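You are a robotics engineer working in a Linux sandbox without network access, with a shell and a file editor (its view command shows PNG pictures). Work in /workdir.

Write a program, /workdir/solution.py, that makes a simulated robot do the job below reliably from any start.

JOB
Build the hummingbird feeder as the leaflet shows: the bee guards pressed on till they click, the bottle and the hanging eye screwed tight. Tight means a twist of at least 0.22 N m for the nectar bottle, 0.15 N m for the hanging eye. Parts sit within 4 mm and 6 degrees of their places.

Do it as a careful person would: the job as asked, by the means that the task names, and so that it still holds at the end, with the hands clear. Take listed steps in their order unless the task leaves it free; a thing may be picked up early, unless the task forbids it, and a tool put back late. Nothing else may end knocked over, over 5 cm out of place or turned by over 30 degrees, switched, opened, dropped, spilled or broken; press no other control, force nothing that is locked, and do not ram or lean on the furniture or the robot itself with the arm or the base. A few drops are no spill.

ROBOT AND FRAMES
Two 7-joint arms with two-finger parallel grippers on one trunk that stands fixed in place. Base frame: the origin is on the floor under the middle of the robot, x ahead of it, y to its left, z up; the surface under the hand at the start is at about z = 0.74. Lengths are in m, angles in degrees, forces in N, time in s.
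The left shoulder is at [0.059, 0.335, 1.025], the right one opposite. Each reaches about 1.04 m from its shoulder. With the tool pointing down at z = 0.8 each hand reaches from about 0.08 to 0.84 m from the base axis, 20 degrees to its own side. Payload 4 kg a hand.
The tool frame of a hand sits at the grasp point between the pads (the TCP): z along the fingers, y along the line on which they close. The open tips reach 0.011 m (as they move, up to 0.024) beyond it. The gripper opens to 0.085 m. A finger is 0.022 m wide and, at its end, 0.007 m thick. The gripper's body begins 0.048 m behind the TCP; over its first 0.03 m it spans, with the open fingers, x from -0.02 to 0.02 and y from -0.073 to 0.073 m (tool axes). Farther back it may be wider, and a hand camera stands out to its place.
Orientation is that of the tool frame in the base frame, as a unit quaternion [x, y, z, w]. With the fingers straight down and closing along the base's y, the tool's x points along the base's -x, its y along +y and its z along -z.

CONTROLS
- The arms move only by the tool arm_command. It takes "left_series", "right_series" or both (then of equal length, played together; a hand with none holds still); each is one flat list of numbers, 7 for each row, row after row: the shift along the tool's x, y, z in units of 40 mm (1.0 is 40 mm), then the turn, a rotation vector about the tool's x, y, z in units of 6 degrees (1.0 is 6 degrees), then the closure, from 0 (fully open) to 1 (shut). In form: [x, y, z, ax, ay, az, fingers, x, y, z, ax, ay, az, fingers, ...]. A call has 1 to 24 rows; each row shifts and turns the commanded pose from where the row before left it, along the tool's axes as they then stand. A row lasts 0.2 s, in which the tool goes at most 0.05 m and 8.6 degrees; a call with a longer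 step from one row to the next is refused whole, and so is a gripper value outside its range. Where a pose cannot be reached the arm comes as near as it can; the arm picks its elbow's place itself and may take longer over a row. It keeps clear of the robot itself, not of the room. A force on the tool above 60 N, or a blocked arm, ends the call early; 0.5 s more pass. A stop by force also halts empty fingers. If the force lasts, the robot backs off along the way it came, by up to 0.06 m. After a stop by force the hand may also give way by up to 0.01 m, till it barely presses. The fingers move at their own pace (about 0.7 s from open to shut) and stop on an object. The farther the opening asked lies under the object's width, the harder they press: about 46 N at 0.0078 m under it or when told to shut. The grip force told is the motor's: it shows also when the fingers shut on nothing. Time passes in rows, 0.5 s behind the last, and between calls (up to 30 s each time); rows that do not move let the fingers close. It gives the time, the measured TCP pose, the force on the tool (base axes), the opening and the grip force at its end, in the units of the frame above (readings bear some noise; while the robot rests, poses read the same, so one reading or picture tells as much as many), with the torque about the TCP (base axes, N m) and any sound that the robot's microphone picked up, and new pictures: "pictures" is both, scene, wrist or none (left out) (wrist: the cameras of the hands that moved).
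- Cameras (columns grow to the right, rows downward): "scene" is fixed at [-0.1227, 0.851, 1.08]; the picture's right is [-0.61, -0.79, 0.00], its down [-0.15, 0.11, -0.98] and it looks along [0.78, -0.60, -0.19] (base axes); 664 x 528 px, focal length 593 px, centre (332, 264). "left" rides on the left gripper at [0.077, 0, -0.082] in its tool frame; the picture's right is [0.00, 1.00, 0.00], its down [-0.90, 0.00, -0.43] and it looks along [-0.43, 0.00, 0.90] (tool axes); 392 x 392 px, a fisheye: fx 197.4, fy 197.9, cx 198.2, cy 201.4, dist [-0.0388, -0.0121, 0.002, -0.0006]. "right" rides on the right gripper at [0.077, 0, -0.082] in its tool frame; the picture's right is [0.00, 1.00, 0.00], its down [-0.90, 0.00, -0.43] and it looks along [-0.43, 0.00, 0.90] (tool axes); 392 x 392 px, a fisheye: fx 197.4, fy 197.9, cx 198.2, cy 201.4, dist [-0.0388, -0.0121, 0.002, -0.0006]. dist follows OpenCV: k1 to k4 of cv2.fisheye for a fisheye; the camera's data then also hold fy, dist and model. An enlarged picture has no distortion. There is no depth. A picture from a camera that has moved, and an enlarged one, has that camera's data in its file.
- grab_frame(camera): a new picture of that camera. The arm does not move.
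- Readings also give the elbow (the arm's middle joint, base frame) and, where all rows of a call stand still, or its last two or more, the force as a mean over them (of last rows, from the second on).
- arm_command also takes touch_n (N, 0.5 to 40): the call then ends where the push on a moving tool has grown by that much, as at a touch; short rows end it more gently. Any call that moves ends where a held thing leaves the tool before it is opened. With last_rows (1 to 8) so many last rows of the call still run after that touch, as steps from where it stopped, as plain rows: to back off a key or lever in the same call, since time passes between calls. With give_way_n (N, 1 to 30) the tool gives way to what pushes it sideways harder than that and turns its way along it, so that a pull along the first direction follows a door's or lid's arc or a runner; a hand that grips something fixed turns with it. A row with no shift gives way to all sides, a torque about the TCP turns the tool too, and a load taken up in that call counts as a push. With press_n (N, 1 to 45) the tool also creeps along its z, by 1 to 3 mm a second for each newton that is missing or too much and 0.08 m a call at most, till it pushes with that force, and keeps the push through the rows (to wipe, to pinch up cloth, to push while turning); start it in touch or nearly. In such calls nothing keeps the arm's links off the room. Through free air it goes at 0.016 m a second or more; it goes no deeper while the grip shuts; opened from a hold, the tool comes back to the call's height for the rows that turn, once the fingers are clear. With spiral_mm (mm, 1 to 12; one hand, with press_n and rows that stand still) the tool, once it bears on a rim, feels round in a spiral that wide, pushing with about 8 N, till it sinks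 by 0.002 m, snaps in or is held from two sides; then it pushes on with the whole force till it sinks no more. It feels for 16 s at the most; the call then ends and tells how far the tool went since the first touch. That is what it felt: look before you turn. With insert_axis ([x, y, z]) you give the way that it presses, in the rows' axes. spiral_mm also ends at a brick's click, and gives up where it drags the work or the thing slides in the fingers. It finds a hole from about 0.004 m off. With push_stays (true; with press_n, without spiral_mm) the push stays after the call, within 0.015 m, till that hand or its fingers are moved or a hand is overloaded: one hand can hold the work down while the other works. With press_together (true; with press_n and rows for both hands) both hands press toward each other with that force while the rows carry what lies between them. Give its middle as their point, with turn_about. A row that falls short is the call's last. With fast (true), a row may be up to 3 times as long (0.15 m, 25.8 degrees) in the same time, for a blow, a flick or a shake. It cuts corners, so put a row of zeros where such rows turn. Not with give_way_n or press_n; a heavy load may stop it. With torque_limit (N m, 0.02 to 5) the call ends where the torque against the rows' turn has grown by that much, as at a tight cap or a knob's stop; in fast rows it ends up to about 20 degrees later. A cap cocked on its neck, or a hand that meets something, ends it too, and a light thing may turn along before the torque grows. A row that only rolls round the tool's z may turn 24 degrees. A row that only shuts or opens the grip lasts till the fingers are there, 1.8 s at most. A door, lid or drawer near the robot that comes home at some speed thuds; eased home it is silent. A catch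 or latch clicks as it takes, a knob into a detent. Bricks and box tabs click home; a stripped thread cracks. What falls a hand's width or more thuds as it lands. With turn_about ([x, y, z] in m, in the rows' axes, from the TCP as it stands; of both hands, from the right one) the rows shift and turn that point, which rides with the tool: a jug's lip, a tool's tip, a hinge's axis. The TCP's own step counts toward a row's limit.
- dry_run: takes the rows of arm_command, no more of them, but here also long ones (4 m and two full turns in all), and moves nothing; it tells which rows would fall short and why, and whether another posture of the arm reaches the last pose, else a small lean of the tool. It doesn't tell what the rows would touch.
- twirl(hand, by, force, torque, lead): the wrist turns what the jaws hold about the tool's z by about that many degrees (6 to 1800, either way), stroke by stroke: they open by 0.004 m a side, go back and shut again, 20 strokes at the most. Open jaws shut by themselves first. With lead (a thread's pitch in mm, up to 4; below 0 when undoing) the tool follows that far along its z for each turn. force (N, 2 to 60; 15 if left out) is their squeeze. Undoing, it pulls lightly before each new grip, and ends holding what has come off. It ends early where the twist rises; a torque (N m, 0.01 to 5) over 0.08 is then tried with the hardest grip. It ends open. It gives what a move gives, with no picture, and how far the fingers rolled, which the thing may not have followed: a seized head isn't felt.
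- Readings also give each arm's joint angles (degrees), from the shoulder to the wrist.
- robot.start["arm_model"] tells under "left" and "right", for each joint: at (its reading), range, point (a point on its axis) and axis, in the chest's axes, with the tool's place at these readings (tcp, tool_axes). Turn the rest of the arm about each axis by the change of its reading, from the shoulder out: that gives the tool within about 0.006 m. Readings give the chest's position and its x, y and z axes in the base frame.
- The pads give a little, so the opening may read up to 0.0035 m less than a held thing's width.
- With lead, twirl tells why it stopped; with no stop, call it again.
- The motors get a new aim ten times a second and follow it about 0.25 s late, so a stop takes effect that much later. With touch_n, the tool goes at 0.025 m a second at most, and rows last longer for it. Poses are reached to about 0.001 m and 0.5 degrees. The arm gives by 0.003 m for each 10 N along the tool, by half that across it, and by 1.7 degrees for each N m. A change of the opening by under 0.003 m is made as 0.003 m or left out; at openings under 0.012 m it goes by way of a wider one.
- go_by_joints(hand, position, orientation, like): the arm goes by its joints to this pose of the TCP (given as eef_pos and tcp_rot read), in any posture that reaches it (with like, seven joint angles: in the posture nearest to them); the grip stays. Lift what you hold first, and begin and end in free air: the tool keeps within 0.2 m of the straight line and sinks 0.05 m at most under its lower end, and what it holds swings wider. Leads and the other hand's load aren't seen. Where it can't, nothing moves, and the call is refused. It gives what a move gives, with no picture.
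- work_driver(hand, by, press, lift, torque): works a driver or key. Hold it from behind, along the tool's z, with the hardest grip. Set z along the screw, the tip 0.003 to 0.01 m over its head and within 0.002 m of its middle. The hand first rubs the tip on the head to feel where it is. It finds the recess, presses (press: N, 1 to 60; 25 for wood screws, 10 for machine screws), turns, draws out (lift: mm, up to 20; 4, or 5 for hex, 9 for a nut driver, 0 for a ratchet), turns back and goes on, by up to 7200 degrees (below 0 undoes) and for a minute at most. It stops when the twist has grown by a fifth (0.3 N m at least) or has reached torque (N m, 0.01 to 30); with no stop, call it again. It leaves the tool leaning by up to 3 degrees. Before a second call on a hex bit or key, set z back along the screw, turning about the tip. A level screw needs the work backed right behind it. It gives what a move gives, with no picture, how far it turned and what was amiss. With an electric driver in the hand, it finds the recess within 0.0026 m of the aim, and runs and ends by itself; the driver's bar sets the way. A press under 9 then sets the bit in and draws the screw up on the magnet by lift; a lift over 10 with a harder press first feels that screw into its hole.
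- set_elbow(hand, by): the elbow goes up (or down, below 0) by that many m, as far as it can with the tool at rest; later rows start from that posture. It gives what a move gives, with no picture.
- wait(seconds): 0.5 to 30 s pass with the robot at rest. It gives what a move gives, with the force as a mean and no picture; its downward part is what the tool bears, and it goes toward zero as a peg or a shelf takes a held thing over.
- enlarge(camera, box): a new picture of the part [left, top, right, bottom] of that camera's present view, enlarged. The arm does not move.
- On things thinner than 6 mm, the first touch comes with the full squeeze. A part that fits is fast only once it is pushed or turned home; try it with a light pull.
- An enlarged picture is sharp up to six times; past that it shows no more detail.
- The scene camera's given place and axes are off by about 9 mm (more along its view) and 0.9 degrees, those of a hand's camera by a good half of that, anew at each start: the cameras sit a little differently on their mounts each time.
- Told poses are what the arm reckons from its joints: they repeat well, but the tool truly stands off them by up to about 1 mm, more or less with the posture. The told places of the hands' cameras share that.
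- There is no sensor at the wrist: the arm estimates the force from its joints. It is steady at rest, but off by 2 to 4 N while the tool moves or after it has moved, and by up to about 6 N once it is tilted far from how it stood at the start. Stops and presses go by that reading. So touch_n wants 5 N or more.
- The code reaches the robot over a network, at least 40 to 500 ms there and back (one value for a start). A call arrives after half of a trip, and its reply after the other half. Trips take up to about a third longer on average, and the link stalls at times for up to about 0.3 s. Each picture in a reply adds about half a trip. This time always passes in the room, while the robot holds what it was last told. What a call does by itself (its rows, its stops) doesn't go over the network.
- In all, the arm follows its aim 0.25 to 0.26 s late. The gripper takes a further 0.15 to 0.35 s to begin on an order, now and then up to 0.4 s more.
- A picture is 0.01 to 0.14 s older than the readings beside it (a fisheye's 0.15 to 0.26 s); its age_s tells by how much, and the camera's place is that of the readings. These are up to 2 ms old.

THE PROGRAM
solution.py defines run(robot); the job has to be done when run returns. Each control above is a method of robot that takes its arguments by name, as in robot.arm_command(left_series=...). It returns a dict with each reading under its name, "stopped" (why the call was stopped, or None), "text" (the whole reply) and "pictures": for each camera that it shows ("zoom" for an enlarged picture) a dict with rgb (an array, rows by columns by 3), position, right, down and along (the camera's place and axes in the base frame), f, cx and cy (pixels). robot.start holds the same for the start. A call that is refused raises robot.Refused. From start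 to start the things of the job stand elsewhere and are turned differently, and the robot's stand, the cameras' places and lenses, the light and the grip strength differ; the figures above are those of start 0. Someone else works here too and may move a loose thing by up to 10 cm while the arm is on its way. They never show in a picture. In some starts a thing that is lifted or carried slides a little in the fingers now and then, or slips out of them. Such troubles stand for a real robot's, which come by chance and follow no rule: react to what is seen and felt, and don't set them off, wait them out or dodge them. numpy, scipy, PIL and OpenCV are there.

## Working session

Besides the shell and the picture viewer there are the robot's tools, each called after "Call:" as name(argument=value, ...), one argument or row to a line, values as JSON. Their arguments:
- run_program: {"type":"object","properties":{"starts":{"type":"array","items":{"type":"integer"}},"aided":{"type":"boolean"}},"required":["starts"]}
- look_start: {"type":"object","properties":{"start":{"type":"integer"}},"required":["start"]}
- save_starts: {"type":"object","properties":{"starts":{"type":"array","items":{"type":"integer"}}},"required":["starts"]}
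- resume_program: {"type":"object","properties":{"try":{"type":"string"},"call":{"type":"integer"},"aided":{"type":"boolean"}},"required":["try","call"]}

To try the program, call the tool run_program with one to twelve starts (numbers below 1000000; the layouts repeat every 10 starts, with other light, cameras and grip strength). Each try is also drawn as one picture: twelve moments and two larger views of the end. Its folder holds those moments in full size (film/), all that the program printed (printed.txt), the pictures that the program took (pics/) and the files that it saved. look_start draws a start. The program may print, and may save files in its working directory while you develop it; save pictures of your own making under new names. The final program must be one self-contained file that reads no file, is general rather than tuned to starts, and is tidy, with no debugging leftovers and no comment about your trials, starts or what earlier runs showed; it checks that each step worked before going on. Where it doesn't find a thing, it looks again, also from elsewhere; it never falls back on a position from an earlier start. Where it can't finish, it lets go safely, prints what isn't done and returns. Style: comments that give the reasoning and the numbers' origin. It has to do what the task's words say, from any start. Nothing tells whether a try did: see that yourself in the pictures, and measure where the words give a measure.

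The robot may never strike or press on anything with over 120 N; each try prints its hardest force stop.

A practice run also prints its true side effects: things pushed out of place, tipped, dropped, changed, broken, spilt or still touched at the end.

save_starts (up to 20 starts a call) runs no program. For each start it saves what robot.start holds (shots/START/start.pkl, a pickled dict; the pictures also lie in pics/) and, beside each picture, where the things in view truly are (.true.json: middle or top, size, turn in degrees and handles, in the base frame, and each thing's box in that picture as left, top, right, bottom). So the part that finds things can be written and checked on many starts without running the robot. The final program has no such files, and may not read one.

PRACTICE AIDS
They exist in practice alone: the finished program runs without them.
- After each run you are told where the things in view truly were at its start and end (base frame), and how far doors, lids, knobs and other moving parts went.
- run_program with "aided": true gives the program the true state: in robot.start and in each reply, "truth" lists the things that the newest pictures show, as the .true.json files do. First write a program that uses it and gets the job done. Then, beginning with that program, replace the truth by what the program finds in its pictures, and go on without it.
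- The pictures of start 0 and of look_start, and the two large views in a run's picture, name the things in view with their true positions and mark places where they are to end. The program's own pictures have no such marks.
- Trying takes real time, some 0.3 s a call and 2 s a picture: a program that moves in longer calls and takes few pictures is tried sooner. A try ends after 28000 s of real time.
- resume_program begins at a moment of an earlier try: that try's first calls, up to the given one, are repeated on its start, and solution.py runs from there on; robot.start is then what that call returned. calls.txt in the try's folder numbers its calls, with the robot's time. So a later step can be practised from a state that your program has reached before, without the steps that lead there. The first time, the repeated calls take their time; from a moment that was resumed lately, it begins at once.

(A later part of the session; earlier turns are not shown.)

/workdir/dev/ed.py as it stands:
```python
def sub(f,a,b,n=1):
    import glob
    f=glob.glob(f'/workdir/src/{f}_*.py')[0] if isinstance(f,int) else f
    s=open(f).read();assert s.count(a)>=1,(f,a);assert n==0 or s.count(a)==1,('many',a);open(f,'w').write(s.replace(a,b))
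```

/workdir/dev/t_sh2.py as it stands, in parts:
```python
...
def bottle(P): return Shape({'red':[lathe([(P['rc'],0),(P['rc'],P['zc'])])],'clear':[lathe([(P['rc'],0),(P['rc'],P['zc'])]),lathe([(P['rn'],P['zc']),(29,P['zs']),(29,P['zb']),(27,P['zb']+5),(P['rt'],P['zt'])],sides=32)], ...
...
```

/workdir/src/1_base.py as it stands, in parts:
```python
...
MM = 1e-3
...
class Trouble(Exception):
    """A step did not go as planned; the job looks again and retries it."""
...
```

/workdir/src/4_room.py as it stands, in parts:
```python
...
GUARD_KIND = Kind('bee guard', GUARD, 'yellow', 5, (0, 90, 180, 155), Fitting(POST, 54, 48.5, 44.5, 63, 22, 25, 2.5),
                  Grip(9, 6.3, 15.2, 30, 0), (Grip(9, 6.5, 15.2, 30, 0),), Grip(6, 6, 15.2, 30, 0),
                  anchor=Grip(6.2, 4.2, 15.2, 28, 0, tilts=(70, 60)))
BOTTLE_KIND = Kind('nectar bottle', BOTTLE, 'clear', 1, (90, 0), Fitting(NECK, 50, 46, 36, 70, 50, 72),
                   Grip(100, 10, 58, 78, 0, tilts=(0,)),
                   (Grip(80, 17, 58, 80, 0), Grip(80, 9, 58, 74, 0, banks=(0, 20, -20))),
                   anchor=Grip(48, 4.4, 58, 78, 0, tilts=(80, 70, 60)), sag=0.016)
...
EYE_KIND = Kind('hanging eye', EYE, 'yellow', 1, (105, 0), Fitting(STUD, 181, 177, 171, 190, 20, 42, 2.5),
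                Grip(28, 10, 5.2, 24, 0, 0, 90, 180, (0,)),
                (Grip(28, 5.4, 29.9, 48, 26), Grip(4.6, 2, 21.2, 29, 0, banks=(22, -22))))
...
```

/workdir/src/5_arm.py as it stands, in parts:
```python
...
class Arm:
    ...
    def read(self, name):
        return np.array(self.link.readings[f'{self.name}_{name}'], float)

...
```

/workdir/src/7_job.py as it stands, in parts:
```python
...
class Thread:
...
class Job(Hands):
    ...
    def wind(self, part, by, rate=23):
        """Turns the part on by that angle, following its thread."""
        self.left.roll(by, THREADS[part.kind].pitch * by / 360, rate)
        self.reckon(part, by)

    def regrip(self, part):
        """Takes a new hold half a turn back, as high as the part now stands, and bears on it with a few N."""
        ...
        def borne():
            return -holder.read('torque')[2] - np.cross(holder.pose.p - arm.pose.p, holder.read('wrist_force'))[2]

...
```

```bash
cd /workdir/dev; cat > /tmp/e.py <<'E'
from ed import sub
sub(7, '''    steps: tuple     # degrees between two torque readings, while it is far from tight and when it is nearly so
''', '''    step: float      # degrees between two torque readings
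''')
sub(7, '''# Held by a guard the feeder gives some 70 degrees for each N m; held by the bottle it is far stiffer.
THREADS = {BOTTLE_KIND: Thread(0.003, 720, (5, 2), GUARD_KIND), EYE_KIND: Thread(0.001, 1440, (1.5, 0.5), BOTTLE_KIND)}
# 0.22 and 0.15 N m are asked. Friction in the joints puts an arm's reading off by up to 0.2 N m.
TWIST = 0.42
''', '''# Held by a guard the feeder gives way, so the steps can be longer than when it is held by the bottle.
THREADS = {BOTTLE_KIND: Thread(0.003, 720, 4, GUARD_KIND), EYE_KIND: Thread(0.001, 1440, 1.5, BOTTLE_KIND)}
# 0.22 and 0.15 N m are asked, but friction in the joints puts an arm's reading off by up to 0.25 N m. So a reading of
# TWIST counts only after that many degrees past the seat, each of which adds about 0.013 N m.
TWIST, PAST_SEAT = 0.42, 24
''')
sub(7, '''        arm, holder, (coarse, fine) = self.left, self.right, THREADS[part.kind].steps
''', '''        arm, holder, step = self.left, self.right, THREADS[part.kind].step
''')
sub(7, '''        zero, rest, limit = borne(), arm.read('wrist_force'), part.wound + 150
        turning, holding = [0] * 4, [0] * 4   # single readings scatter by 0.1 N m, so four are averaged
        while np.mean(turning[-4:]) < TWIST * (1 if np.mean(holding[-4:]) > 0.7 * TWIST else 1.5):
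            if part.wound > limit:
                raise Trouble('it does not get tight')
            if arm.wrist > 140:
                self.regrip(part)
            self.wind(part, fine if np.mean(turning[-2:]) > 0.6 * TWIST else coarse)
''', '''        def tight():
            backed = part.wound - seated >= PAST_SEAT and np.mean(holding[-4:]) > 0.7 * TWIST
            # The eye's flat loop prises the fingers apart from some 0.7 N m on.
            return np.mean(turning[-4:]) > TWIST + (0 if backed else 0.25) or arm.opening > opening + 1.5 * MM

        zero, rest, seated, opening = borne(), arm.read('wrist_force'), part.wound, arm.opening
        turning, holding = [0] * 4, [0] * 4   # single readings scatter by 0.1 N m, so four are averaged
        while not tight():
            if part.wound > seated + 150:
                raise Trouble('it does not get tight')
            if arm.wrist > 140:
                self.regrip(part)
            self.wind(part, step)
''')
sub(7, '''        # The arms are wound up like springs, and would throw the feeder about if they let go now.
        for _ in range(4):
            self.wind(part, -coarse)
            if arm.read('torque')[2] < 0.15:
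                break
''', '''        # The arms are wound up like springs, and would throw the feeder about if they let go now. They turn back
        # only until the twist is nearly gone, as a thread comes undone with a third of what tightened it.
        for _ in range(3):
            self.wind(part, -step)
            if arm.read('torque')[2] < max(0.15, np.mean(turning[-4:]) - TWIST):
                break
''')
E
PYTHONPATH=. python3 /tmp/e.py; cd ..; awk 'length>120 {print FILENAME":"FNR": "length}' src/*.py; grep -n "def tighten" -A42 src/7_job.py; grep -h "tighten" runs/02[589]_start*/log.txt | grep -o " w=[0-9.]* gf=[0-9]*" | sort | uniq -c | sort -k2 | head -50
```

```text
779:    def tighten(self, part):
780-        """Turns on in small steps, against the right hand, until both arms feel the twist."""
781-        arm, holder, step = self.left, self.right, THREADS[part.kind].step
782-        lever = apart(holder.grasp.part.pose.p, self.base.pose.p)
783-
784-        def borne():
785-            return -holder.read('torque')[2] - np.cross(holder.pose.p - arm.pose.p, holder.read('wrist_force'))[2]
786-
787-        def tight():
788-            backed = part.wound - seated >= PAST_SEAT and np.mean(holding[-4:]) > 0.7 * TWIST
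789-            # The eye's flat loop prises the fingers apart from some 0.7 N m on.
790-            return np.mean(turning[-4:]) > TWIST + (0 if backed else 0.25) or arm.opening > opening + 1.5 * MM
791-
792-        zero, rest, seated, opening = borne(), arm.read('wrist_force'), part.wound, arm.opening
793-        turning, holding = [0] * 4, [0] * 4   # single readings scatter by 0.1 N m, so four are averaged
794-        while not tight():
795-            if part.wound > seated + 150:
796-                raise Trouble('it does not get tight')
797-            if arm.wrist > 140:
798-                self.regrip(part)
799-            self.wind(part, step)
800-            turning.append(arm.read('torque')[2])
801-            # Held by one guard, the feeder also pushes the turning hand aside, with the twist over that lever.
802-            holding.append(max(borne() - zero, lever * apart(arm.read('wrist_force'), rest)))
803-        # The arms are wound up like springs, and would throw the feeder about if they let go now. They turn back
804-        # only until the twist is nearly gone, as a thread comes undone with a third of what tightened it.
805-        for _ in range(3):
806-            self.wind(part, -step)
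807-            if arm.read('torque')[2] < max(0.15, np.mean(turning[-4:]) - TWIST):
808-                break
809-
810-
811-def run(robot):
812-    job = Job(robot)
813-    undone = job.build()
814-    for arm in (job.right, job.left):
815-        with suppress(*FAILURES):
816-            job.park(arm)
817-    print('Not done: ' + ', '.join(kind.name for kind in undone) if undone else 'The feeder is built.')
      2  w=5.9 gf=32
      9  w=5.9 gf=33
      2  w=5.9 gf=37
     36  w=5.9 gf=38
     24  w=5.9 gf=39
     14  w=5.9 gf=40
      4  w=5.9 gf=41
     20  w=5.9 gf=42
      3  w=5.9 gf=43
     23  w=5.9 gf=44
     11  w=5.9 gf=45
      7  w=5.9 gf=46
     13  w=5.9 gf=47
      2  w=57.5 gf=35
      4  w=57.5 gf=36
      7  w=57.5 gf=41
      5  w=57.5 gf=42
      7  w=57.5 gf=43
      1  w=57.6 gf=35
     14  w=57.6 gf=36
      3  w=57.6 gf=37
      9  w=57.6 gf=38
      4  w=57.6 gf=39
      4  w=57.7 gf=33
      3  w=57.7 gf=34
      9  w=57.7 gf=38
      1  w=57.7 gf=39
     12  w=57.7 gf=40
      1  w=57.7 gf=41
      9  w=57.7 gf=42
      8  w=57.7 gf=43
      6  w=57.7 gf=44
      4  w=57.7 gf=45
      3  w=57.7 gf=47
      5  w=57.7 gf=48
      7  w=57.7 gf=49
      1  w=57.7 gf=50
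      7  w=57.8 gf=39
      8  w=57.8 gf=40
      3  w=57.8 gf=41
      1  w=58.0 gf=34
     13  w=58.0 gf=35
      3  w=58.0 gf=39
     13  w=58.0 gf=40
      2  w=58.0 gf=42
      7  w=58.0 gf=43
      2  w=58.0 gf=45
      4  w=58.0 gf=46
      7  w=58.0 gf=49
      5  w=58.0 gf=50
```

```bash
cd /workdir; ls; ls bak | tail -5; wc -l src/*; cat dev/build.sh; cat dev/mk.sh
```

```text
__pycache__
bak
dev
fits.pkl
log.txt
mont.py
pics
runs
shots
solution.py
src
start0
truth.py
src_024
src_025
src_028
src_029
src_a
   119 src/1_base.py
   136 src/2_shapes.py
   342 src/3_vision.py
   358 src/4_room.py
   240 src/5_arm.py
   322 src/6_plan.py
   817 src/7_job.py
  2334 total
#!/bin/bash
cd /workdir; cat src/[1-7]_*.py > solution.py; [ "$1" != final ] && cat dev/suffix.py $2 >> solution.py; python3 -m py_compile solution.py && wc -l solution.py
#!/bin/bash
# mk.sh trouble starts...
cd /workdir; export OMP_NUM_THREADS=1 OPENBLAS_NUM_THREADS=1; t=$1; shift
printf '%s\n' "$@" | xargs -P 2 -I{} sh -c "timeout 280 python3 dev/mock.py $t {} > /tmp/mock_{}.txt 2>&1"
for n in "$@"; do cat /tmp/mock_$n.txt | grep -v -E "mounted (flower|perch|gasket|ant)|engaged|left takes (flower|bee|gasket|perch|ant|feeder)|right takes bee guard.*0.792|hand in (gasket|feeder base)$|takes (nectar|hanging).*tilt 0 " | uniq | cut -c1-200; done
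```

```bash
cd /workdir; grep -n "def tighten" -A 95 src/7_job* | head -170
```

```text
779:    def tighten(self, part):
780-        """Turns on in small steps, against the right hand, until both arms feel the twist."""
781-        arm, holder, step = self.left, self.right, THREADS[part.kind].step
782-        lever = apart(holder.grasp.part.pose.p, self.base.pose.p)
783-
784-        def borne():
785-            return -holder.read('torque')[2] - np.cross(holder.pose.p - arm.pose.p, holder.read('wrist_force'))[2]
786-
787-        def tight():
788-            backed = part.wound - seated >= PAST_SEAT and np.mean(holding[-4:]) > 0.7 * TWIST
789-            # The eye's flat loop prises the fingers apart from some 0.7 N m on.
790-            return np.mean(turning[-4:]) > TWIST + (0 if backed else 0.25) or arm.opening > opening + 1.5 * MM
791-
792-        zero, rest, seated, opening = borne(), arm.read('wrist_force'), part.wound, arm.opening
793-        turning, holding = [0] * 4, [0] * 4   # single readings scatter by 0.1 N m, so four are averaged
794-        while not tight():
795-            if part.wound > seated + 150:
796-                raise Trouble('it does not get tight')
797-            if arm.wrist > 140:
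798-                self.regrip(part)
799-            self.wind(part, step)
800-            turning.append(arm.read('torque')[2])
801-            # Held by one guard, the feeder also pushes the turning hand aside, with the twist over that lever.
802-            holding.append(max(borne() - zero, lever * apart(arm.read('wrist_force'), rest)))
803-        # The arms are wound up like springs, and would throw the feeder about if they let go now. They turn back
804-        # only until the twist is nearly gone, as a thread comes undone with a third of what tightened it.
805-        for _ in range(3):
806-            self.wind(part, -step)
807-            if arm.read('torque')[2] < max(0.15, np.mean(turning[-4:]) - TWIST):
808-                break
809-
810-
811-def run(robot):
812-    job = Job(robot)
813-    undone = job.build()
814-    for arm in (job.right, job.left):
815-        with suppress(*FAILURES):
816-            job.park(arm)
817-    print('Not done: ' + ', '.join(kind.name for kind in undone) if undone else 'The feeder is built.')
```

```bash
cd /workdir; cp -r src bak/src_032; dev/mk.sh 0 0 6 2>&1 | tail -40; dev/build.sh; sed -n 640,778p src/7_job.py
```

```text
=== start 0
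   [76] MOCK left takes nectar bottle w=57.6 shift=0.2 [0.58  0.196 0.769] tilt 45 j7 141
   [91] MOCK left puts nectar bottle [0.565 0.695 0.813] fall -0.0 lean 0
   [144] MOCK COLLISION left table 4.1 [0.534 0.288 0.76 ] ['fit_gasket', 'put_on', 'fetch', 'take', 'pick_up', 'close', 'gauge', 'push']
   [147] MOCK COLLISION left table 1.8 [0.534 0.288 0.763] ['fit_gasket', 'put_on', 'fetch', 'take', 'pick_up', 'close', 'gauge', 'glide']
   [149] MOCK COLLISION left table 2.0 [0.534 0.288 0.763] ['fit_gasket', 'put_on', 'fetch', 'take', 'pick_up', 'close', 'grip']
   [293] MOCK right takes flower w=30.9 shift=0.7 [ 0.66  -0.251  0.747] tilt 28 j7 -48
   [299] MOCK right puts flower [ 0.595 -0.204  0.747] fall -0.0 lean 0
   [624] MOCK right takes hanging eye w=29.4 shift=0.0 [ 0.636 -0.054  0.747] tilt 57 j7 -1
   [634] MOCK right puts hanging eye [ 0.595 -0.025  0.761] fall 0.0 lean 0
The feeder is built.
=== 0: clock 798 cpu 18 calls 568 pics 144 real 35; mounted 16 clicks 5 tight [np.float64(0.84), np.float64(0.43)]
=== start 6
   [81] MOCK left puts bee guard [0.625 0.335 0.748] fall -0.0 lean 0
   [120] MOCK COLLISION left table 4.0 [0.55  0.268 0.76 ] ['fit_gasket', 'put_on', 'fetch', 'take', 'pick_up', 'close', 'gauge', 'push']
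   [123] MOCK COLLISION left table 1.8 [0.55  0.268 0.763] ['fit_gasket', 'put_on', 'fetch', 'take', 'pick_up', 'close', 'gauge', 'glide']
   [125] MOCK COLLISION left table 2.0 [0.55  0.268 0.763] ['fit_gasket', 'put_on', 'fetch', 'take', 'pick_up', 'close', 'grip']
   [243] MOCK right takes flower w=31.2 shift=0.6 [ 0.627 -0.384  0.747] tilt 28 j7 1
   [251] MOCK right puts flower [ 0.655 -0.114  0.747] fall -0.0 lean 0
   [298] MOCK right takes flower w=31.2 shift=0.6 [ 0.933 -0.195  0.747] tilt 36 j7 15
   [306] MOCK right puts flower [ 0.655 -0.115  0.747] fall -0.0 lean 0
   [507] MOCK left puts nectar bottle [0.655 0.395 0.813] fall -0.0 lean 0
   [651] MOCK left takes hanging eye w=29.4 shift=0.0 [ 0.751 -0.073  0.747] tilt 35 j7 48
   [663] MOCK left puts hanging eye [0.625 0.395 0.747] fall 0.0 lean 105
   [678] MOCK left takes hanging eye w=29.4 shift=0.0 [0.625 0.395 0.747] tilt 57 j7 -14
   [688] MOCK left puts hanging eye [0.625 0.395 0.761] fall -0.0 lean 0
The feeder is built.
=== 6: clock 837 cpu 19 calls 593 pics 149 real 36; mounted 16 clicks 5 tight [np.float64(0.78), np.float64(0.48)]
2438 solution.py
            if gasket.done:
                return

    def fit_flower(self):
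        flower = next((part for part in self.room.mounted(FLOWER_KIND) if not part.done), None)
        if flower is None:
            flower = self.put_on(FLOWER_KIND)
            self.let_go(self.left)
        self.check(flower)

    def fit_guard(self):
        arm = self.left
        guard = next((part for part in self.room.mounted(GUARD_KIND) if not part.done), None)
        if guard is None:
            guard = self.put_on(GUARD_KIND)
            guard.done = self.press(arm, 44)   # more would slide it through the fingers
            self.let_go(arm)
        if not guard.done:
            self.travel(arm, self.plan.vantage(arm, guard.middle, 0.18))
            self.check(guard)
            guard.done, self.link.sounds = False, ''
            self.touch_down(guard.pose(UP * 0.016), 0)
            guard.done = self.press(arm, 50)   # the arm stops itself at 60 N
            arm.glide(arm.goal + UP * 0.03)
        if not guard.done:
            raise Trouble('it does not click')

    def fit_bottle(self):
        self.screw_on(BOTTLE_KIND)

    def fit_moat(self):
        if self.room.mounted(EYE_KIND):
            return self.centre_moat()
        if not self.room.mounted(MOAT_KIND):
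            self.put_on(MOAT_KIND)
            self.let_go(self.left)
        self.check(self.room.one(MOAT_KIND))

    def fit_eye(self):
        eye = self.screw_on(EYE_KIND)
        # 4 mm are allowed, and the measure is good to about 1 mm.
        if apart(*self.axes()) > min(3 + 0.3 * self.plan.doubt, 4) * MM:
            self.room.one(MOAT_KIND).done = eye.done = False
            self.retake(eye)
            self.hold_feeder(self.right, BOTTLE_KIND)
            self.wind(eye, -min(120, self.left.wrist + 160), 6)
            raise Trouble('the moat has wandered off its axis')

    def axes(self):
        """Where the axes of the eye and of the moat under it are, measured in one picture."""
        arm, eye, moat = self.left, self.room.one(EYE_KIND), self.room.one(MOAT_KIND)
        view = arm.look(moat.pose(UP * 0.02), 0.045)
        pose = fit(view, CROWN, eye.pose, 0.005, CROWN.turns).pose
        view.hide(EYE, pose)
        found = fit(view, MOAT, Pose(pose.p * FLAT + moat.pose.p * UP), 0.007)
        if found.support < 0.3:
            raise Trouble('the moat is not seen clearly')
        return pose.p, found.pose.p

    def centre_moat(self):
        """Pushes the moat back under the slackened eye, by shutting the fingers round it on the eye's axis."""
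        arm, moat, grip = self.left, self.room.one(MOAT_KIND), MOAT_KIND.upright
        self.travel(arm, self.plan.vantage(arm, moat.middle, 0.16))
        self.track(arm)
        axis, middle = self.axes()
        side = nearest(azimuth(middle - axis) + 90, arm.heading(axis), 180)
        tool = pads_at(axis * FLAT + moat.pose(UP * grip.at * MM) * UP, side, 0, grip.depth * MM, grip.width * MM)
        self.close(Grasp(arm, moat, grip, tool, 0), tool + UP * HOVER)
        self.let_go(arm)
        arm.glide(tool + UP * HOVER)   # past the top of the eye
        moat.done = True   # it is measured again once the eye is tight

    def screw_on(self, kind):
        """Screws a part on and makes it tight."""
        if self.room.mounted(kind):
            self.retake(self.room.one(kind))
        else:
            self.draw_near(0.666)
            self.reckon(self.put_on(kind), 0)
        part = self.left.load
        self.run_down(part)
        self.hold_feeder(self.right, THREADS[kind].anchor)
        self.tighten(part)
        self.let_go(self.left)
        self.let_go(self.right)
        self.check(part)
        return part

    def retake(self, part):
        self.draw_near(0.645)   # the hand has to get higher over it than when it brought it
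        if not self.take([part], self.plan.in_place):
            raise Trouble('it cannot be taken hold of again')

    def reckon(self, part, by):
        """Notes that the part has been turned on by that angle, and how high it now stands."""
        thread = THREADS[part.kind]
        part.wound += by
        part.seat = Pose(UP * (part.kind.fitting.seat * MM + thread.pitch * max(0, thread.angle - part.wound) / 360),
                         part.seat.R)

    def wind(self, part, by, rate=23):
        """Turns the part on by that angle, following its thread."""
        self.left.roll(by, THREADS[part.kind].pitch * by / 360, rate)
        self.reckon(part, by)

    def regrip(self, part):
        """Takes a new hold half a turn back, as high as the part now stands, and bears on it with a few N."""
        arm, foot = self.left, TABLE + part.seat.p[2]
        held = arm.pose @ arm.hold
        arm.grip(part.kind.fitting.release * MM)
        arm.roll(-180, arm.goal(arm.grasp.hold.p)[2] - foot)
        arm.grip(0)
        if not arm.holds(arm.grasp.grip):
            raise Trouble('the fingers missed it')
        arm.hold = arm.pose.inverse() @ Pose(held.p * FLAT + UP * foot, held.R)
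        arm.push(-UP * 0.003)

    def run_down(self, part):
        """Screws the part on with one hand until it seats, which shows by the light feeder turning along."""
        arm, thread = self.left, THREADS[part.kind]
        arm.push(-UP * 0.003)
        while part.wound < thread.angle - 61:
            if arm.wrist > 70:
                self.regrip(part)
            self.wind(part, min(thread.angle - 60 - part.wound, 100 - arm.wrist))
        # The rest goes slowly: a jerk would turn the loose ring and flowers on the base.
        self.locate(arm)
        for _ in range(18):
            if arm.wrist > 80:
                self.regrip(part)
            before = self.base.pose.yaw
            self.wind(part, 30, 6)
            if self.locate(arm) and nearest(self.base.pose.yaw - before, 0, 72) < -8:
                if arm.wrist > 50:
                    self.regrip(part)
                    self.locate(arm)
                return
        raise Trouble('its thread does not take')
```

Call:
run_program(
  starts=[160,161,162,163,164,165,166,167,168,169],
)

```text
start 160: the program ran to its end; ended at 997 s after 613 calls; force stops 0; side effects: none; picture: runs/032_start160/film.png
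truly, at the start (base frame, m): feeder base middle [0.72, 0.257, 0.767], turned 91.0 degrees; perch ring middle [0.74, 0.492, 0.747], turned -136.0 degrees; gasket middle [0.534, 0.274, 0.743], turned 100.0 degrees; feeder flower middle [0.585, 0.01, 0.747], turned 26.0 degrees; feeder flower middle [0.715, -0.046, 0.747], turned 58.0 degrees; feeder flower middle [0.66, -0.252, 0.747], turned 138.0 degrees; feeder flower middle [0.551, -0.096, 0.747], turned 89.0 degrees; feeder flower middle [0.691, -0.178, 0.747], turned -15.0 degrees; ant moat middle [0.706, 0.077, 0.75], turned -106.0 degrees; bee guard middle [0.521, -0.144, 0.747], turned -50.0 degrees; bee guard middle [0.511, 0.224, 0.747], turned 60.0 degrees; bee guard middle [0.817, -0.052, 0.747], turned 140.0 degrees; bee guard middle [0.763, -0.11, 0.747], turned 180.0 degrees; bee guard middle [0.497, 0.055, 0.747], turned -147.0 degrees; nectar bottle middle [0.58, 0.196, 0.769], turned -86.0 degrees; hanging eye middle [0.636, -0.055, 0.748], turned -54.0 degrees
truly, at the end (base frame, m): feeder base middle [0.704, 0.261, 0.767], turned 29.0 degrees; perch ring middle [0.705, 0.261, 0.755], turned 101.0 degrees; feeder flower middle [0.673, 0.227, 0.777], turned -44.0 degrees; feeder flower middle [0.662, 0.28, 0.777], turned 29.0 degrees; feeder flower middle [0.727, 0.221, 0.777], turned 100.0 degrees; feeder flower middle [0.709, 0.307, 0.777], turned 27.0 degrees; feeder flower middle [0.749, 0.27, 0.777], turned 27.0 degrees; ant moat middle [0.704, 0.262, 0.901], turned -168.0 degrees; bee guard middle [0.727, 0.221, 0.792], turned -111.0 degrees; bee guard middle [0.663, 0.28, 0.792], turned -1.0 degrees; bee guard middle [0.673, 0.227, 0.792], turned 86.0 degrees; bee guard middle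 [0.71, 0.307, 0.792], turned 137.0 degrees; bee guard middle [0.749, 0.27, 0.792], turned 150.0 degrees; nectar bottle middle [0.704, 0.261, 0.848], turned -127.0 degrees; hanging eye middle [0.704, 0.261, 0.933], turned -96.0 degrees
gasket: stopped in row 5 (left hand): the held thing left the tool; the commanded pose is now the measured one
The feeder is built.

start 161: the program ran to its end; ended at 858 s after 627 calls; force stops 0; side effects: none; picture: runs/032_start161/film.png
truly, at the start (base frame, m): feeder base middle [0.626, 0.237, 0.767], turned -2.0 degrees; perch ring middle [0.687, 0.497, 0.747], turned 41.0 degrees; gasket middle [0.59, 0.118, 0.743], turned -75.0 degrees; feeder flower middle [0.703, 0.107, 0.747], turned -171.0 degrees; feeder flower middle [0.547, -0.004, 0.747], turned -20.0 degrees; feeder flower middle [0.615, -0.274, 0.747], turned 170.0 degrees; feeder flower middle [0.709, -0.27, 0.747], turned -161.0 degrees; feeder flower middle [0.563, -0.123, 0.747], turned 166.0 degrees; ant moat middle [0.703, -0.202, 0.75], turned -178.0 degrees; bee guard middle [0.641, -0.226, 0.747], turned -74.0 degrees; bee guard middle [0.723, -0.077, 0.747], turned 175.0 degrees; bee guard middle [0.813, 0.177, 0.747], turned -59.0 degrees; bee guard middle [0.716, -0.139, 0.747], turned 88.0 degrees; bee guard middle [0.761, -0.083, 0.747], turned -113.0 degrees; nectar bottle middle [0.843, 0.014, 0.769], turned -118.0 degrees; hanging eye middle [0.611, 0.003, 0.748], turned 84.0 degrees
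truly, at the end (base frame, m): feeder base middle [0.633, 0.235, 0.767], turned -64.0 degrees; perch ring middle [0.634, 0.234, 0.755], turned -63.0 degrees; gasket middle [0.634, 0.236, 0.773], turned 149.0 degrees; feeder flower middle [0.64, 0.19, 0.777], turned 153.0 degrees; feeder flower middle [0.679, 0.227, 0.777], turned 9.0 degrees; feeder flower middle [0.592, 0.215, 0.777], turned -136.0 degrees; feeder flower middle [0.655, 0.276, 0.777], turned 153.0 degrees; feeder flower middle [0.601, 0.269, 0.777], turned 153.0 degrees; ant moat middle [0.633, 0.235, 0.901], turned 161.0 degrees; bee guard middle [0.601, 0.269, 0.792], turned -126.0 degrees; bee guard middle [0.679, 0.227, 0.792], turned 93.0 degrees; bee guard middle [0.64, 0.19, 0.792], turned -141.0 degrees; bee guard middle [0.592, 0.215, 0.792], turned 43.0 degrees; bee guard middle [0.655, 0.276, 0.792], turned 165.0 degrees; nectar bottle middle [0.633, 0.235, 0.848], turned 6.0 degrees; hanging eye middle [0.633, 0.236, 0.933], turned -134.0 degrees
The feeder is built.

start 162: the program ran to its end; ended at 759 s after 591 calls; force stops 0; side effects: none; picture: runs/032_start162/film.png
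truly, at the start (base frame, m): feeder base middle [0.749, 0.257, 0.767], turned 78.0 degrees; perch ring middle [0.663, 0.594, 0.747], turned -72.0 degrees; gasket middle [0.531, 0.283, 0.743], turned 111.0 degrees; feeder flower middle [0.618, -0.018, 0.747], turned -31.0 degrees; feeder flower middle [0.668, 0.135, 0.747], turned -19.0 degrees; feeder flower middle [0.54, -0.031, 0.747], turned -40.0 degrees; feeder flower middle [0.892, 0.005, 0.747], turned -42.0 degrees; feeder flower middle [0.672, -0.077, 0.747], turned 163.0 degrees; ant moat middle [0.73, -0.224, 0.75], turned -21.0 degrees; bee guard middle [0.503, 0.147, 0.747], turned 48.0 degrees; bee guard middle [0.541, 0.144, 0.747], turned -100.0 degrees; bee guard middle [0.726, -0.067, 0.747], turned -117.0 degrees; bee guard middle [0.792, 0.054, 0.747], turned 92.0 degrees; bee guard middle [0.583, -0.212, 0.747], turned -7.0 degrees; nectar bottle middle [0.607, 0.267, 0.769], turned -86.0 degrees; hanging eye middle [0.637, -0.259, 0.748], turned 25.0 degrees
truly, at the end (base frame, m): feeder base middle [0.713, 0.257, 0.767], turned 6.0 degrees; perch ring middle [0.713, 0.259, 0.755], turned -136.0 degrees; gasket middle [0.714, 0.257, 0.773], turned 114.0 degrees; feeder flower middle [0.736, 0.297, 0.777], turned -65.0 degrees; feeder flower middle [0.671, 0.238, 0.777], turned 151.0 degrees; feeder flower middle [0.682, 0.291, 0.777], turned -65.0 degrees; feeder flower middle [0.758, 0.249, 0.777], turned -137.0 degrees; feeder flower middle [0.718, 0.212, 0.777], turned 151.0 degrees; ant moat middle [0.713, 0.258, 0.901], turned -59.0 degrees; bee guard middle [0.671, 0.238, 0.792], turned -21.0 degrees; bee guard middle [0.718, 0.212, 0.792], turned 177.0 degrees; bee guard middle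 [0.758, 0.248, 0.792], turned 176.0 degrees; bee guard middle [0.736, 0.297, 0.792], turned 9.0 degrees; bee guard middle [0.682, 0.291, 0.792], turned -44.0 degrees; nectar bottle middle [0.713, 0.257, 0.848], turned 41.0 degrees; hanging eye middle [0.713, 0.258, 0.933], turned -91.0 degrees
The feeder is built.

start 163: the program ran to its end; ended at 833 s after 616 calls; force stops 0; side effects: none; picture: runs/032_start163/film.png
truly, at the start (base frame, m): feeder base middle [0.748, 0.215, 0.767], turned 87.0 degrees; perch ring middle [0.607, 0.479, 0.747], turned 81.0 degrees; gasket middle [0.595, 0.206, 0.743], turned 160.0 degrees; feeder flower middle [0.562, 0.268, 0.747], turned -116.0 degrees; feeder flower middle [0.74, -0.105, 0.747], turned 84.0 degrees; feeder flower middle [0.635, 0.1, 0.747], turned 102.0 degrees; feeder flower middle [0.518, -0.288, 0.747], turned -133.0 degrees; feeder flower middle [0.795, -0.203, 0.747], turned -172.0 degrees; ant moat middle [0.562, 0.09, 0.75], turned -48.0 degrees; bee guard middle [0.476, 0.326, 0.747], turned -58.0 degrees; bee guard middle [0.529, -0.105, 0.747], turned 63.0 degrees; bee guard middle [0.729, -0.156, 0.747], turned 90.0 degrees; bee guard middle [0.604, -0.185, 0.747], turned 173.0 degrees; bee guard middle [0.6, -0.253, 0.747], turned 95.0 degrees; nectar bottle middle [0.769, 0.032, 0.769], turned 71.0 degrees; hanging eye middle [0.672, -0.126, 0.748], turned 82.0 degrees
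truly, at the end (base frame, m): feeder base middle [0.707, 0.193, 0.767], turned 15.0 degrees; perch ring middle [0.709, 0.193, 0.755], turned -55.0 degrees; gasket middle [0.708, 0.193, 0.773], turned 139.0 degrees; feeder flower middle [0.723, 0.236, 0.777], turned 160.0 degrees; feeder flower middle [0.72, 0.149, 0.777], turned 88.0 degrees; feeder flower middle [0.671, 0.222, 0.777], turned 159.0 degrees; feeder flower middle [0.669, 0.168, 0.777], turned 160.0 degrees; feeder flower middle [0.753, 0.191, 0.777], turned 160.0 degrees; ant moat middle [0.708, 0.193, 0.901], turned -97.0 degrees; bee guard middle [0.669, 0.168, 0.792], turned -133.0 degrees; bee guard middle [0.719, 0.149, 0.792], turned -12.0 degrees; bee guard middle [0.672, 0.222, 0.792], turned 33.0 degrees; bee guard middle [0.753, 0.191, 0.792], turned 113.0 degrees; bee guard middle [0.724, 0.236, 0.792], turned 64.0 degrees; nectar bottle middle [0.707, 0.193, 0.848], turned 101.0 degrees; hanging eye middle [0.707, 0.193, 0.933], turned 89.0 degrees
perch ring: the gasket is not where it was seen
The feeder is built.

start 164: the program ran to its end; ended at 879 s after 602 calls; force stops 0; side effects: none; picture: runs/032_start164/film.png
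truly, at the start (base frame, m): feeder base middle [0.756, 0.242, 0.767], turned 43.0 degrees; perch ring middle [0.704, 0.548, 0.747], turned -25.0 degrees; gasket middle [0.503, 0.443, 0.743], turned 20.0 degrees; feeder flower middle [0.518, -0.117, 0.747], turned -110.0 degrees; feeder flower middle [0.535, 0.248, 0.747], turned -134.0 degrees; feeder flower middle [0.746, 0.083, 0.747], turned -112.0 degrees; feeder flower middle [0.609, 0.059, 0.747], turned 142.0 degrees; feeder flower middle [0.689, 0.009, 0.747], turned 64.0 degrees; ant moat middle [0.652, -0.075, 0.75], turned -63.0 degrees; bee guard middle [0.596, 0.227, 0.747], turned 136.0 degrees; bee guard middle [0.688, 0.078, 0.747], turned 162.0 degrees; bee guard middle [0.719, -0.069, 0.747], turned 5.0 degrees; bee guard middle [0.865, -0.049, 0.747], turned -87.0 degrees; bee guard middle [0.787, -0.055, 0.747], turned 29.0 degrees; nectar bottle middle [0.484, 0.154, 0.769], turned 6.0 degrees; hanging eye middle [0.545, 0.025, 0.748], turned 69.0 degrees
truly, at the end (base frame, m): feeder base middle [0.705, 0.24, 0.767], turned -31.0 degrees; perch ring middle [0.705, 0.24, 0.755], turned -103.0 degrees; gasket middle [0.705, 0.241, 0.773], turned 7.0 degrees; feeder flower middle [0.661, 0.25, 0.777], turned -103.0 degrees; feeder flower middle [0.748, 0.258, 0.777], turned 113.0 degrees; feeder flower middle [0.736, 0.205, 0.777], turned -102.0 degrees; feeder flower middle [0.682, 0.2, 0.777], turned 41.0 degrees; feeder flower middle [0.701, 0.286, 0.777], turned -30.0 degrees; ant moat middle [0.706, 0.24, 0.901], turned -113.0 degrees; bee guard middle [0.66, 0.25, 0.792], turned -152.0 degrees; bee guard middle [0.736, 0.206, 0.792], turned 114.0 degrees; bee guard middle [0.747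, 0.258, 0.792], turned -44.0 degrees; bee guard middle [0.682, 0.201, 0.792], turned -137.0 degrees; bee guard middle [0.701, 0.286, 0.792], turned -19.0 degrees; nectar bottle middle [0.705, 0.24, 0.848], turned -130.0 degrees; hanging eye middle [0.705, 0.24, 0.933], turned 83.0 degrees
perch ring: stopped in row 9 (left hand): the held thing left the tool; the commanded pose is now the measured one
The feeder is built.

start 165: the program ran to its end; ended at 993 s after 608 calls; force stops 0; side effects: none; picture: runs/032_start165/film.png
truly, at the start (base frame, m): feeder base middle [0.686, 0.282, 0.767], turned -66.0 degrees; perch ring middle [0.702, 0.534, 0.747], turned -28.0 degrees; gasket middle [0.533, 0.35, 0.743], turned -172.0 degrees; feeder flower middle [0.537, 0.187, 0.747], turned -174.0 degrees; feeder flower middle [0.505, 0.28, 0.747], turned 6.0 degrees; feeder flower middle [0.569, -0.253, 0.747], turned -72.0 degrees; feeder flower middle [0.684, -0.283, 0.747], turned -26.0 degrees; feeder flower middle [0.574, 0.073, 0.747], turned -89.0 degrees; ant moat middle [0.543, -0.153, 0.75], turned 108.0 degrees; bee guard middle [0.798, 0.122, 0.747], turned 131.0 degrees; bee guard middle [0.601, -0.093, 0.747], turned 39.0 degrees; bee guard middle [0.674, -0.015, 0.747], turned 41.0 degrees; bee guard middle [0.725, -0.126, 0.747], turned 147.0 degrees; bee guard middle [0.508, -0.299, 0.747], turned -51.0 degrees; nectar bottle middle [0.693, 0.093, 0.769], turned -33.0 degrees; hanging eye middle [0.831, -0.112, 0.748], turned 10.0 degrees
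truly, at the end (base frame, m): feeder base middle [0.692, 0.277, 0.767], turned -122.0 degrees; perch ring middle [0.692, 0.278, 0.755], turned 24.0 degrees; gasket middle [0.692, 0.277, 0.773], turned 132.0 degrees; feeder flower middle [0.737, 0.281, 0.777], turned 166.0 degrees; feeder flower middle [0.703, 0.322, 0.777], turned -122.0 degrees; feeder flower middle [0.709, 0.235, 0.777], turned -122.0 degrees; feeder flower middle [0.657, 0.247, 0.777], turned 23.0 degrees; feeder flower middle [0.653, 0.301, 0.777], turned -122.0 degrees; ant moat middle [0.691, 0.277, 0.901], turned 116.0 degrees; bee guard middle [0.657, 0.248, 0.792], turned 113.0 degrees; bee guard middle [0.738, 0.28, 0.792], turned -30.0 degrees; bee guard middle [0.709, 0.235, 0.792], turned -27.0 degrees; bee guard middle [0.653, 0.302, 0.792], turned 108.0 degrees; bee guard middle [0.703, 0.322, 0.792], turned -74.0 degrees; nectar bottle middle [0.692, 0.277, 0.848], turned -170.0 degrees; hanging eye middle [0.692, 0.277, 0.933], turned -15.0 degrees
perch ring: its spokes are not in line with the posts
The feeder is built.

start 166: the program ran to its end; ended at 905 s after 707 calls; force stops 0; side effects: none; picture: runs/032_start166/film.png
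truly, at the start (base frame, m): feeder base middle [0.672, 0.134, 0.767], turned 6.0 degrees; perch ring middle [0.702, 0.499, 0.747], turned 91.0 degrees; gasket middle [0.546, 0.281, 0.743], turned 102.0 degrees; feeder flower middle [0.532, -0.21, 0.747], turned 173.0 degrees; feeder flower middle [0.627, -0.385, 0.747], turned -6.0 degrees; feeder flower middle [0.769, -0.172, 0.747], turned -109.0 degrees; feeder flower middle [0.553, -0.312, 0.747], turned 106.0 degrees; feeder flower middle [0.933, -0.194, 0.747], turned -164.0 degrees; ant moat middle [0.537, 0.053, 0.75], turned -64.0 degrees; bee guard middle [0.705, -0.228, 0.747], turned -26.0 degrees; bee guard middle [0.561, -0.136, 0.747], turned -78.0 degrees; bee guard middle [0.693, 0.021, 0.747], turned -164.0 degrees; bee guard middle [0.657, -0.014, 0.747], turned -151.0 degrees; bee guard middle [0.658, -0.233, 0.747], turned 136.0 degrees; nectar bottle middle [0.528, -0.04, 0.769], turned -174.0 degrees; hanging eye middle [0.751, -0.073, 0.748], turned 42.0 degrees
truly, at the end (base frame, m): feeder base middle [0.691, 0.124, 0.767], turned -64.0 degrees; perch ring middle [0.69, 0.123, 0.755], turned -59.0 degrees; gasket middle [0.692, 0.123, 0.773], turned -86.0 degrees; feeder flower middle [0.698, 0.078, 0.777], turned 154.0 degrees; feeder flower middle [0.65, 0.103, 0.777], turned -64.0 degrees; feeder flower middle [0.712, 0.165, 0.777], turned 153.0 degrees; feeder flower middle [0.659, 0.156, 0.777], turned 154.0 degrees; feeder flower middle [0.737, 0.116, 0.777], turned -134.0 degrees; ant moat middle [0.691, 0.124, 0.901], turned -115.0 degrees; bee guard middle [0.65, 0.103, 0.792], turned -78.0 degrees; bee guard middle [0.713, 0.164, 0.792], turned -159.0 degrees; bee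 guard middle [0.698, 0.078, 0.792], turned 113.0 degrees; bee guard middle [0.737, 0.116, 0.792], turned 128.0 degrees; bee guard middle [0.659, 0.156, 0.792], turned 70.0 degrees; nectar bottle middle [0.691, 0.124, 0.848], turned 8.0 degrees; hanging eye middle [0.692, 0.123, 0.933], turned 138.0 degrees
flower: it has slid in the fingers
flower: the flower is not where it was seen
flower: the flower is not where it was seen
The feeder is built.

start 167: the program ran to its end; ended at 834 s after 625 calls; force stops 0; side effects: none; picture: runs/032_start167/film.png
truly, at the start (base frame, m): feeder base middle [0.749, 0.142, 0.767], turned 24.0 degrees; perch ring middle [0.686, 0.417, 0.747], turned -15.0 degrees; gasket middle [0.57, 0.147, 0.743], turned -119.0 degrees; feeder flower middle [0.602, 0.064, 0.747], turned 132.0 degrees; feeder flower middle [0.53, 0.071, 0.747], turned 110.0 degrees; feeder flower middle [0.823, -0.001, 0.747], turned -113.0 degrees; feeder flower middle [0.65, -0.276, 0.747], turned -7.0 degrees; feeder flower middle [0.591, -0.18, 0.747], turned -66.0 degrees; ant moat middle [0.659, -0.1, 0.75], turned 74.0 degrees; bee guard middle [0.595, 0.244, 0.747], turned -83.0 degrees; bee guard middle [0.581, -0.033, 0.747], turned 135.0 degrees; bee guard middle [0.546, -0.077, 0.747], turned -171.0 degrees; bee guard middle [0.72, -0.078, 0.747], turned 132.0 degrees; bee guard middle [0.656, -0.201, 0.747], turned -143.0 degrees; nectar bottle middle [0.764, -0.29, 0.769], turned 107.0 degrees; hanging eye middle [0.718, -0.001, 0.748], turned 26.0 degrees
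truly, at the end (base frame, m): feeder base middle [0.688, 0.151, 0.767], turned -41.0 degrees; perch ring middle [0.689, 0.151, 0.755], turned -39.0 degrees; gasket middle [0.687, 0.151, 0.773], turned -107.0 degrees; feeder flower middle [0.691, 0.197, 0.777], turned 31.0 degrees; feeder flower middle [0.658, 0.116, 0.777], turned 32.0 degrees; feeder flower middle [0.645, 0.169, 0.777], turned -113.0 degrees; feeder flower middle [0.732, 0.162, 0.777], turned -113.0 degrees; feeder flower middle [0.711, 0.112, 0.777], turned -41.0 degrees; ant moat middle [0.687, 0.151, 0.901], turned 15.0 degrees; bee guard middle [0.711, 0.112, 0.792], turned -141.0 degrees; bee guard middle [0.732, 0.161, 0.792], turned 76.0 degrees; bee guard middle [0.692, 0.197, 0.792], turned 159.0 degrees; bee guard middle [0.645, 0.169, 0.792], turned 37.0 degrees; bee guard middle [0.657, 0.116, 0.792], turned 173.0 degrees; nectar bottle middle [0.688, 0.151, 0.848], turned 176.0 degrees; hanging eye middle [0.688, 0.151, 0.933], turned 65.0 degrees
flower: the flower is not where it was seen
The feeder is built.

start 168: the program ran to its end; ended at 1065 s after 692 calls; force stops 0; side effects: none; picture: runs/032_start168/film.png
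truly, at the start (base frame, m): feeder base middle [0.714, 0.18, 0.767], turned -113.0 degrees; perch ring middle [0.716, 0.415, 0.747], turned -4.0 degrees; gasket middle [0.554, 0.389, 0.743], turned 96.0 degrees; feeder flower middle [0.762, -0.166, 0.747], turned 100.0 degrees; feeder flower middle [0.568, 0.052, 0.747], turned 164.0 degrees; feeder flower middle [0.541, 0.12, 0.747], turned 1.0 degrees; feeder flower middle [0.875, -0.25, 0.747], turned -42.0 degrees; feeder flower middle [0.653, -0.414, 0.747], turned -107.0 degrees; ant moat middle [0.583, -0.166, 0.75], turned 41.0 degrees; bee guard middle [0.717, -0.246, 0.747], turned -147.0 degrees; bee guard middle [0.637, -0.262, 0.747], turned 65.0 degrees; bee guard middle [0.814, -0.325, 0.747], turned 173.0 degrees; bee guard middle [0.505, -0.211, 0.747], turned 68.0 degrees; bee guard middle [0.559, -0.297, 0.747], turned 92.0 degrees; nectar bottle middle [0.751, -0.004, 0.769], turned -42.0 degrees; hanging eye middle [0.689, -0.167, 0.748], turned -79.0 degrees
truly, at the end (base frame, m): feeder base middle [0.689, 0.18, 0.767], turned -177.0 degrees; perch ring middle [0.687, 0.18, 0.755], turned -105.0 degrees; feeder flower middle [0.645, 0.192, 0.777], turned -33.0 degrees; feeder flower middle [0.686, 0.226, 0.777], turned 111.0 degrees; feeder flower middle [0.718, 0.145, 0.777], turned -32.0 degrees; feeder flower middle [0.664, 0.141, 0.777], turned -177.0 degrees; feeder flower middle [0.731, 0.197, 0.777], turned -177.0 degrees; ant moat middle [0.688, 0.18, 0.901], turned 31.0 degrees; bee guard middle [0.644, 0.192, 0.792], turned 170.0 degrees; bee guard middle [0.686, 0.226, 0.792], turned 14.0 degrees; bee guard middle [0.718, 0.144, 0.792], turned 48.0 degrees; bee guard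 middle [0.732, 0.196, 0.792], turned 87.0 degrees; nectar bottle middle [0.689, 0.18, 0.848], turned 29.0 degrees; hanging eye middle [0.689, 0.18, 0.933], turned -94.0 degrees
flower: stopped in row 6 (right hand): the held thing left the tool; the commanded pose is now the measured one
bee guard: the fingers missed the bee guard
nectar bottle: stopped in row 4 (left hand): the held thing left the tool; the commanded pose is now the measured one
The feeder is built.

start 169: the program ran to its end; ended at 720 s after 573 calls; force stops 0; side effects: none; picture: runs/032_start169/film.png
truly, at the start (base frame, m): feeder base middle [0.69, 0.2, 0.767], turned -90.0 degrees; perch ring middle [0.743, 0.448, 0.747], turned 51.0 degrees; gasket middle [0.53, 0.447, 0.743], turned -104.0 degrees; feeder flower middle [0.522, 0.115, 0.747], turned -104.0 degrees; feeder flower middle [0.57, -0.306, 0.747], turned 89.0 degrees; feeder flower middle [0.848, -0.001, 0.747], turned -114.0 degrees; feeder flower middle [0.693, -0.205, 0.747], turned -10.0 degrees; feeder flower middle [0.566, -0.074, 0.747], turned 84.0 degrees; ant moat middle [0.528, 0.202, 0.75], turned 23.0 degrees; bee guard middle [0.663, -0.094, 0.747], turned 50.0 degrees; bee guard middle [0.826, 0.151, 0.747], turned -96.0 degrees; bee guard middle [0.589, 0.047, 0.747], turned 92.0 degrees; bee guard middle [0.566, 0.087, 0.747], turned -174.0 degrees; bee guard middle [0.576, 0.002, 0.747], turned -103.0 degrees; nectar bottle middle [0.726, 0.041, 0.769], turned 20.0 degrees; hanging eye middle [0.506, -0.038, 0.748], turned 137.0 degrees
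truly, at the end (base frame, m): feeder base middle [0.707, 0.185, 0.767], turned -162.0 degrees; perch ring middle [0.707, 0.185, 0.755], turned -17.0 degrees; gasket middle [0.707, 0.185, 0.773], turned 71.0 degrees; feeder flower middle [0.693, 0.142, 0.777], turned -162.0 degrees; feeder flower middle [0.692, 0.229, 0.777], turned 53.0 degrees; feeder flower middle [0.744, 0.158, 0.777], turned 126.0 degrees; feeder flower middle [0.661, 0.185, 0.777], turned -18.0 degrees; feeder flower middle [0.744, 0.212, 0.777], turned -19.0 degrees; ant moat middle [0.707, 0.186, 0.901], turned -25.0 degrees; bee guard middle [0.692, 0.142, 0.792], turned -58.0 degrees; bee guard middle [0.661, 0.186, 0.792], turned 174.0 degrees; bee guard middle [0.744, 0.158, 0.792], turned 30.0 degrees; bee guard middle [0.693, 0.229, 0.792], turned 105.0 degrees; bee guard middle [0.744, 0.212, 0.792], turned -165.0 degrees; nectar bottle middle [0.707, 0.185, 0.848], turned -40.0 degrees; hanging eye middle [0.707, 0.185, 0.933], turned 143.0 degrees
The feeder is built.
```

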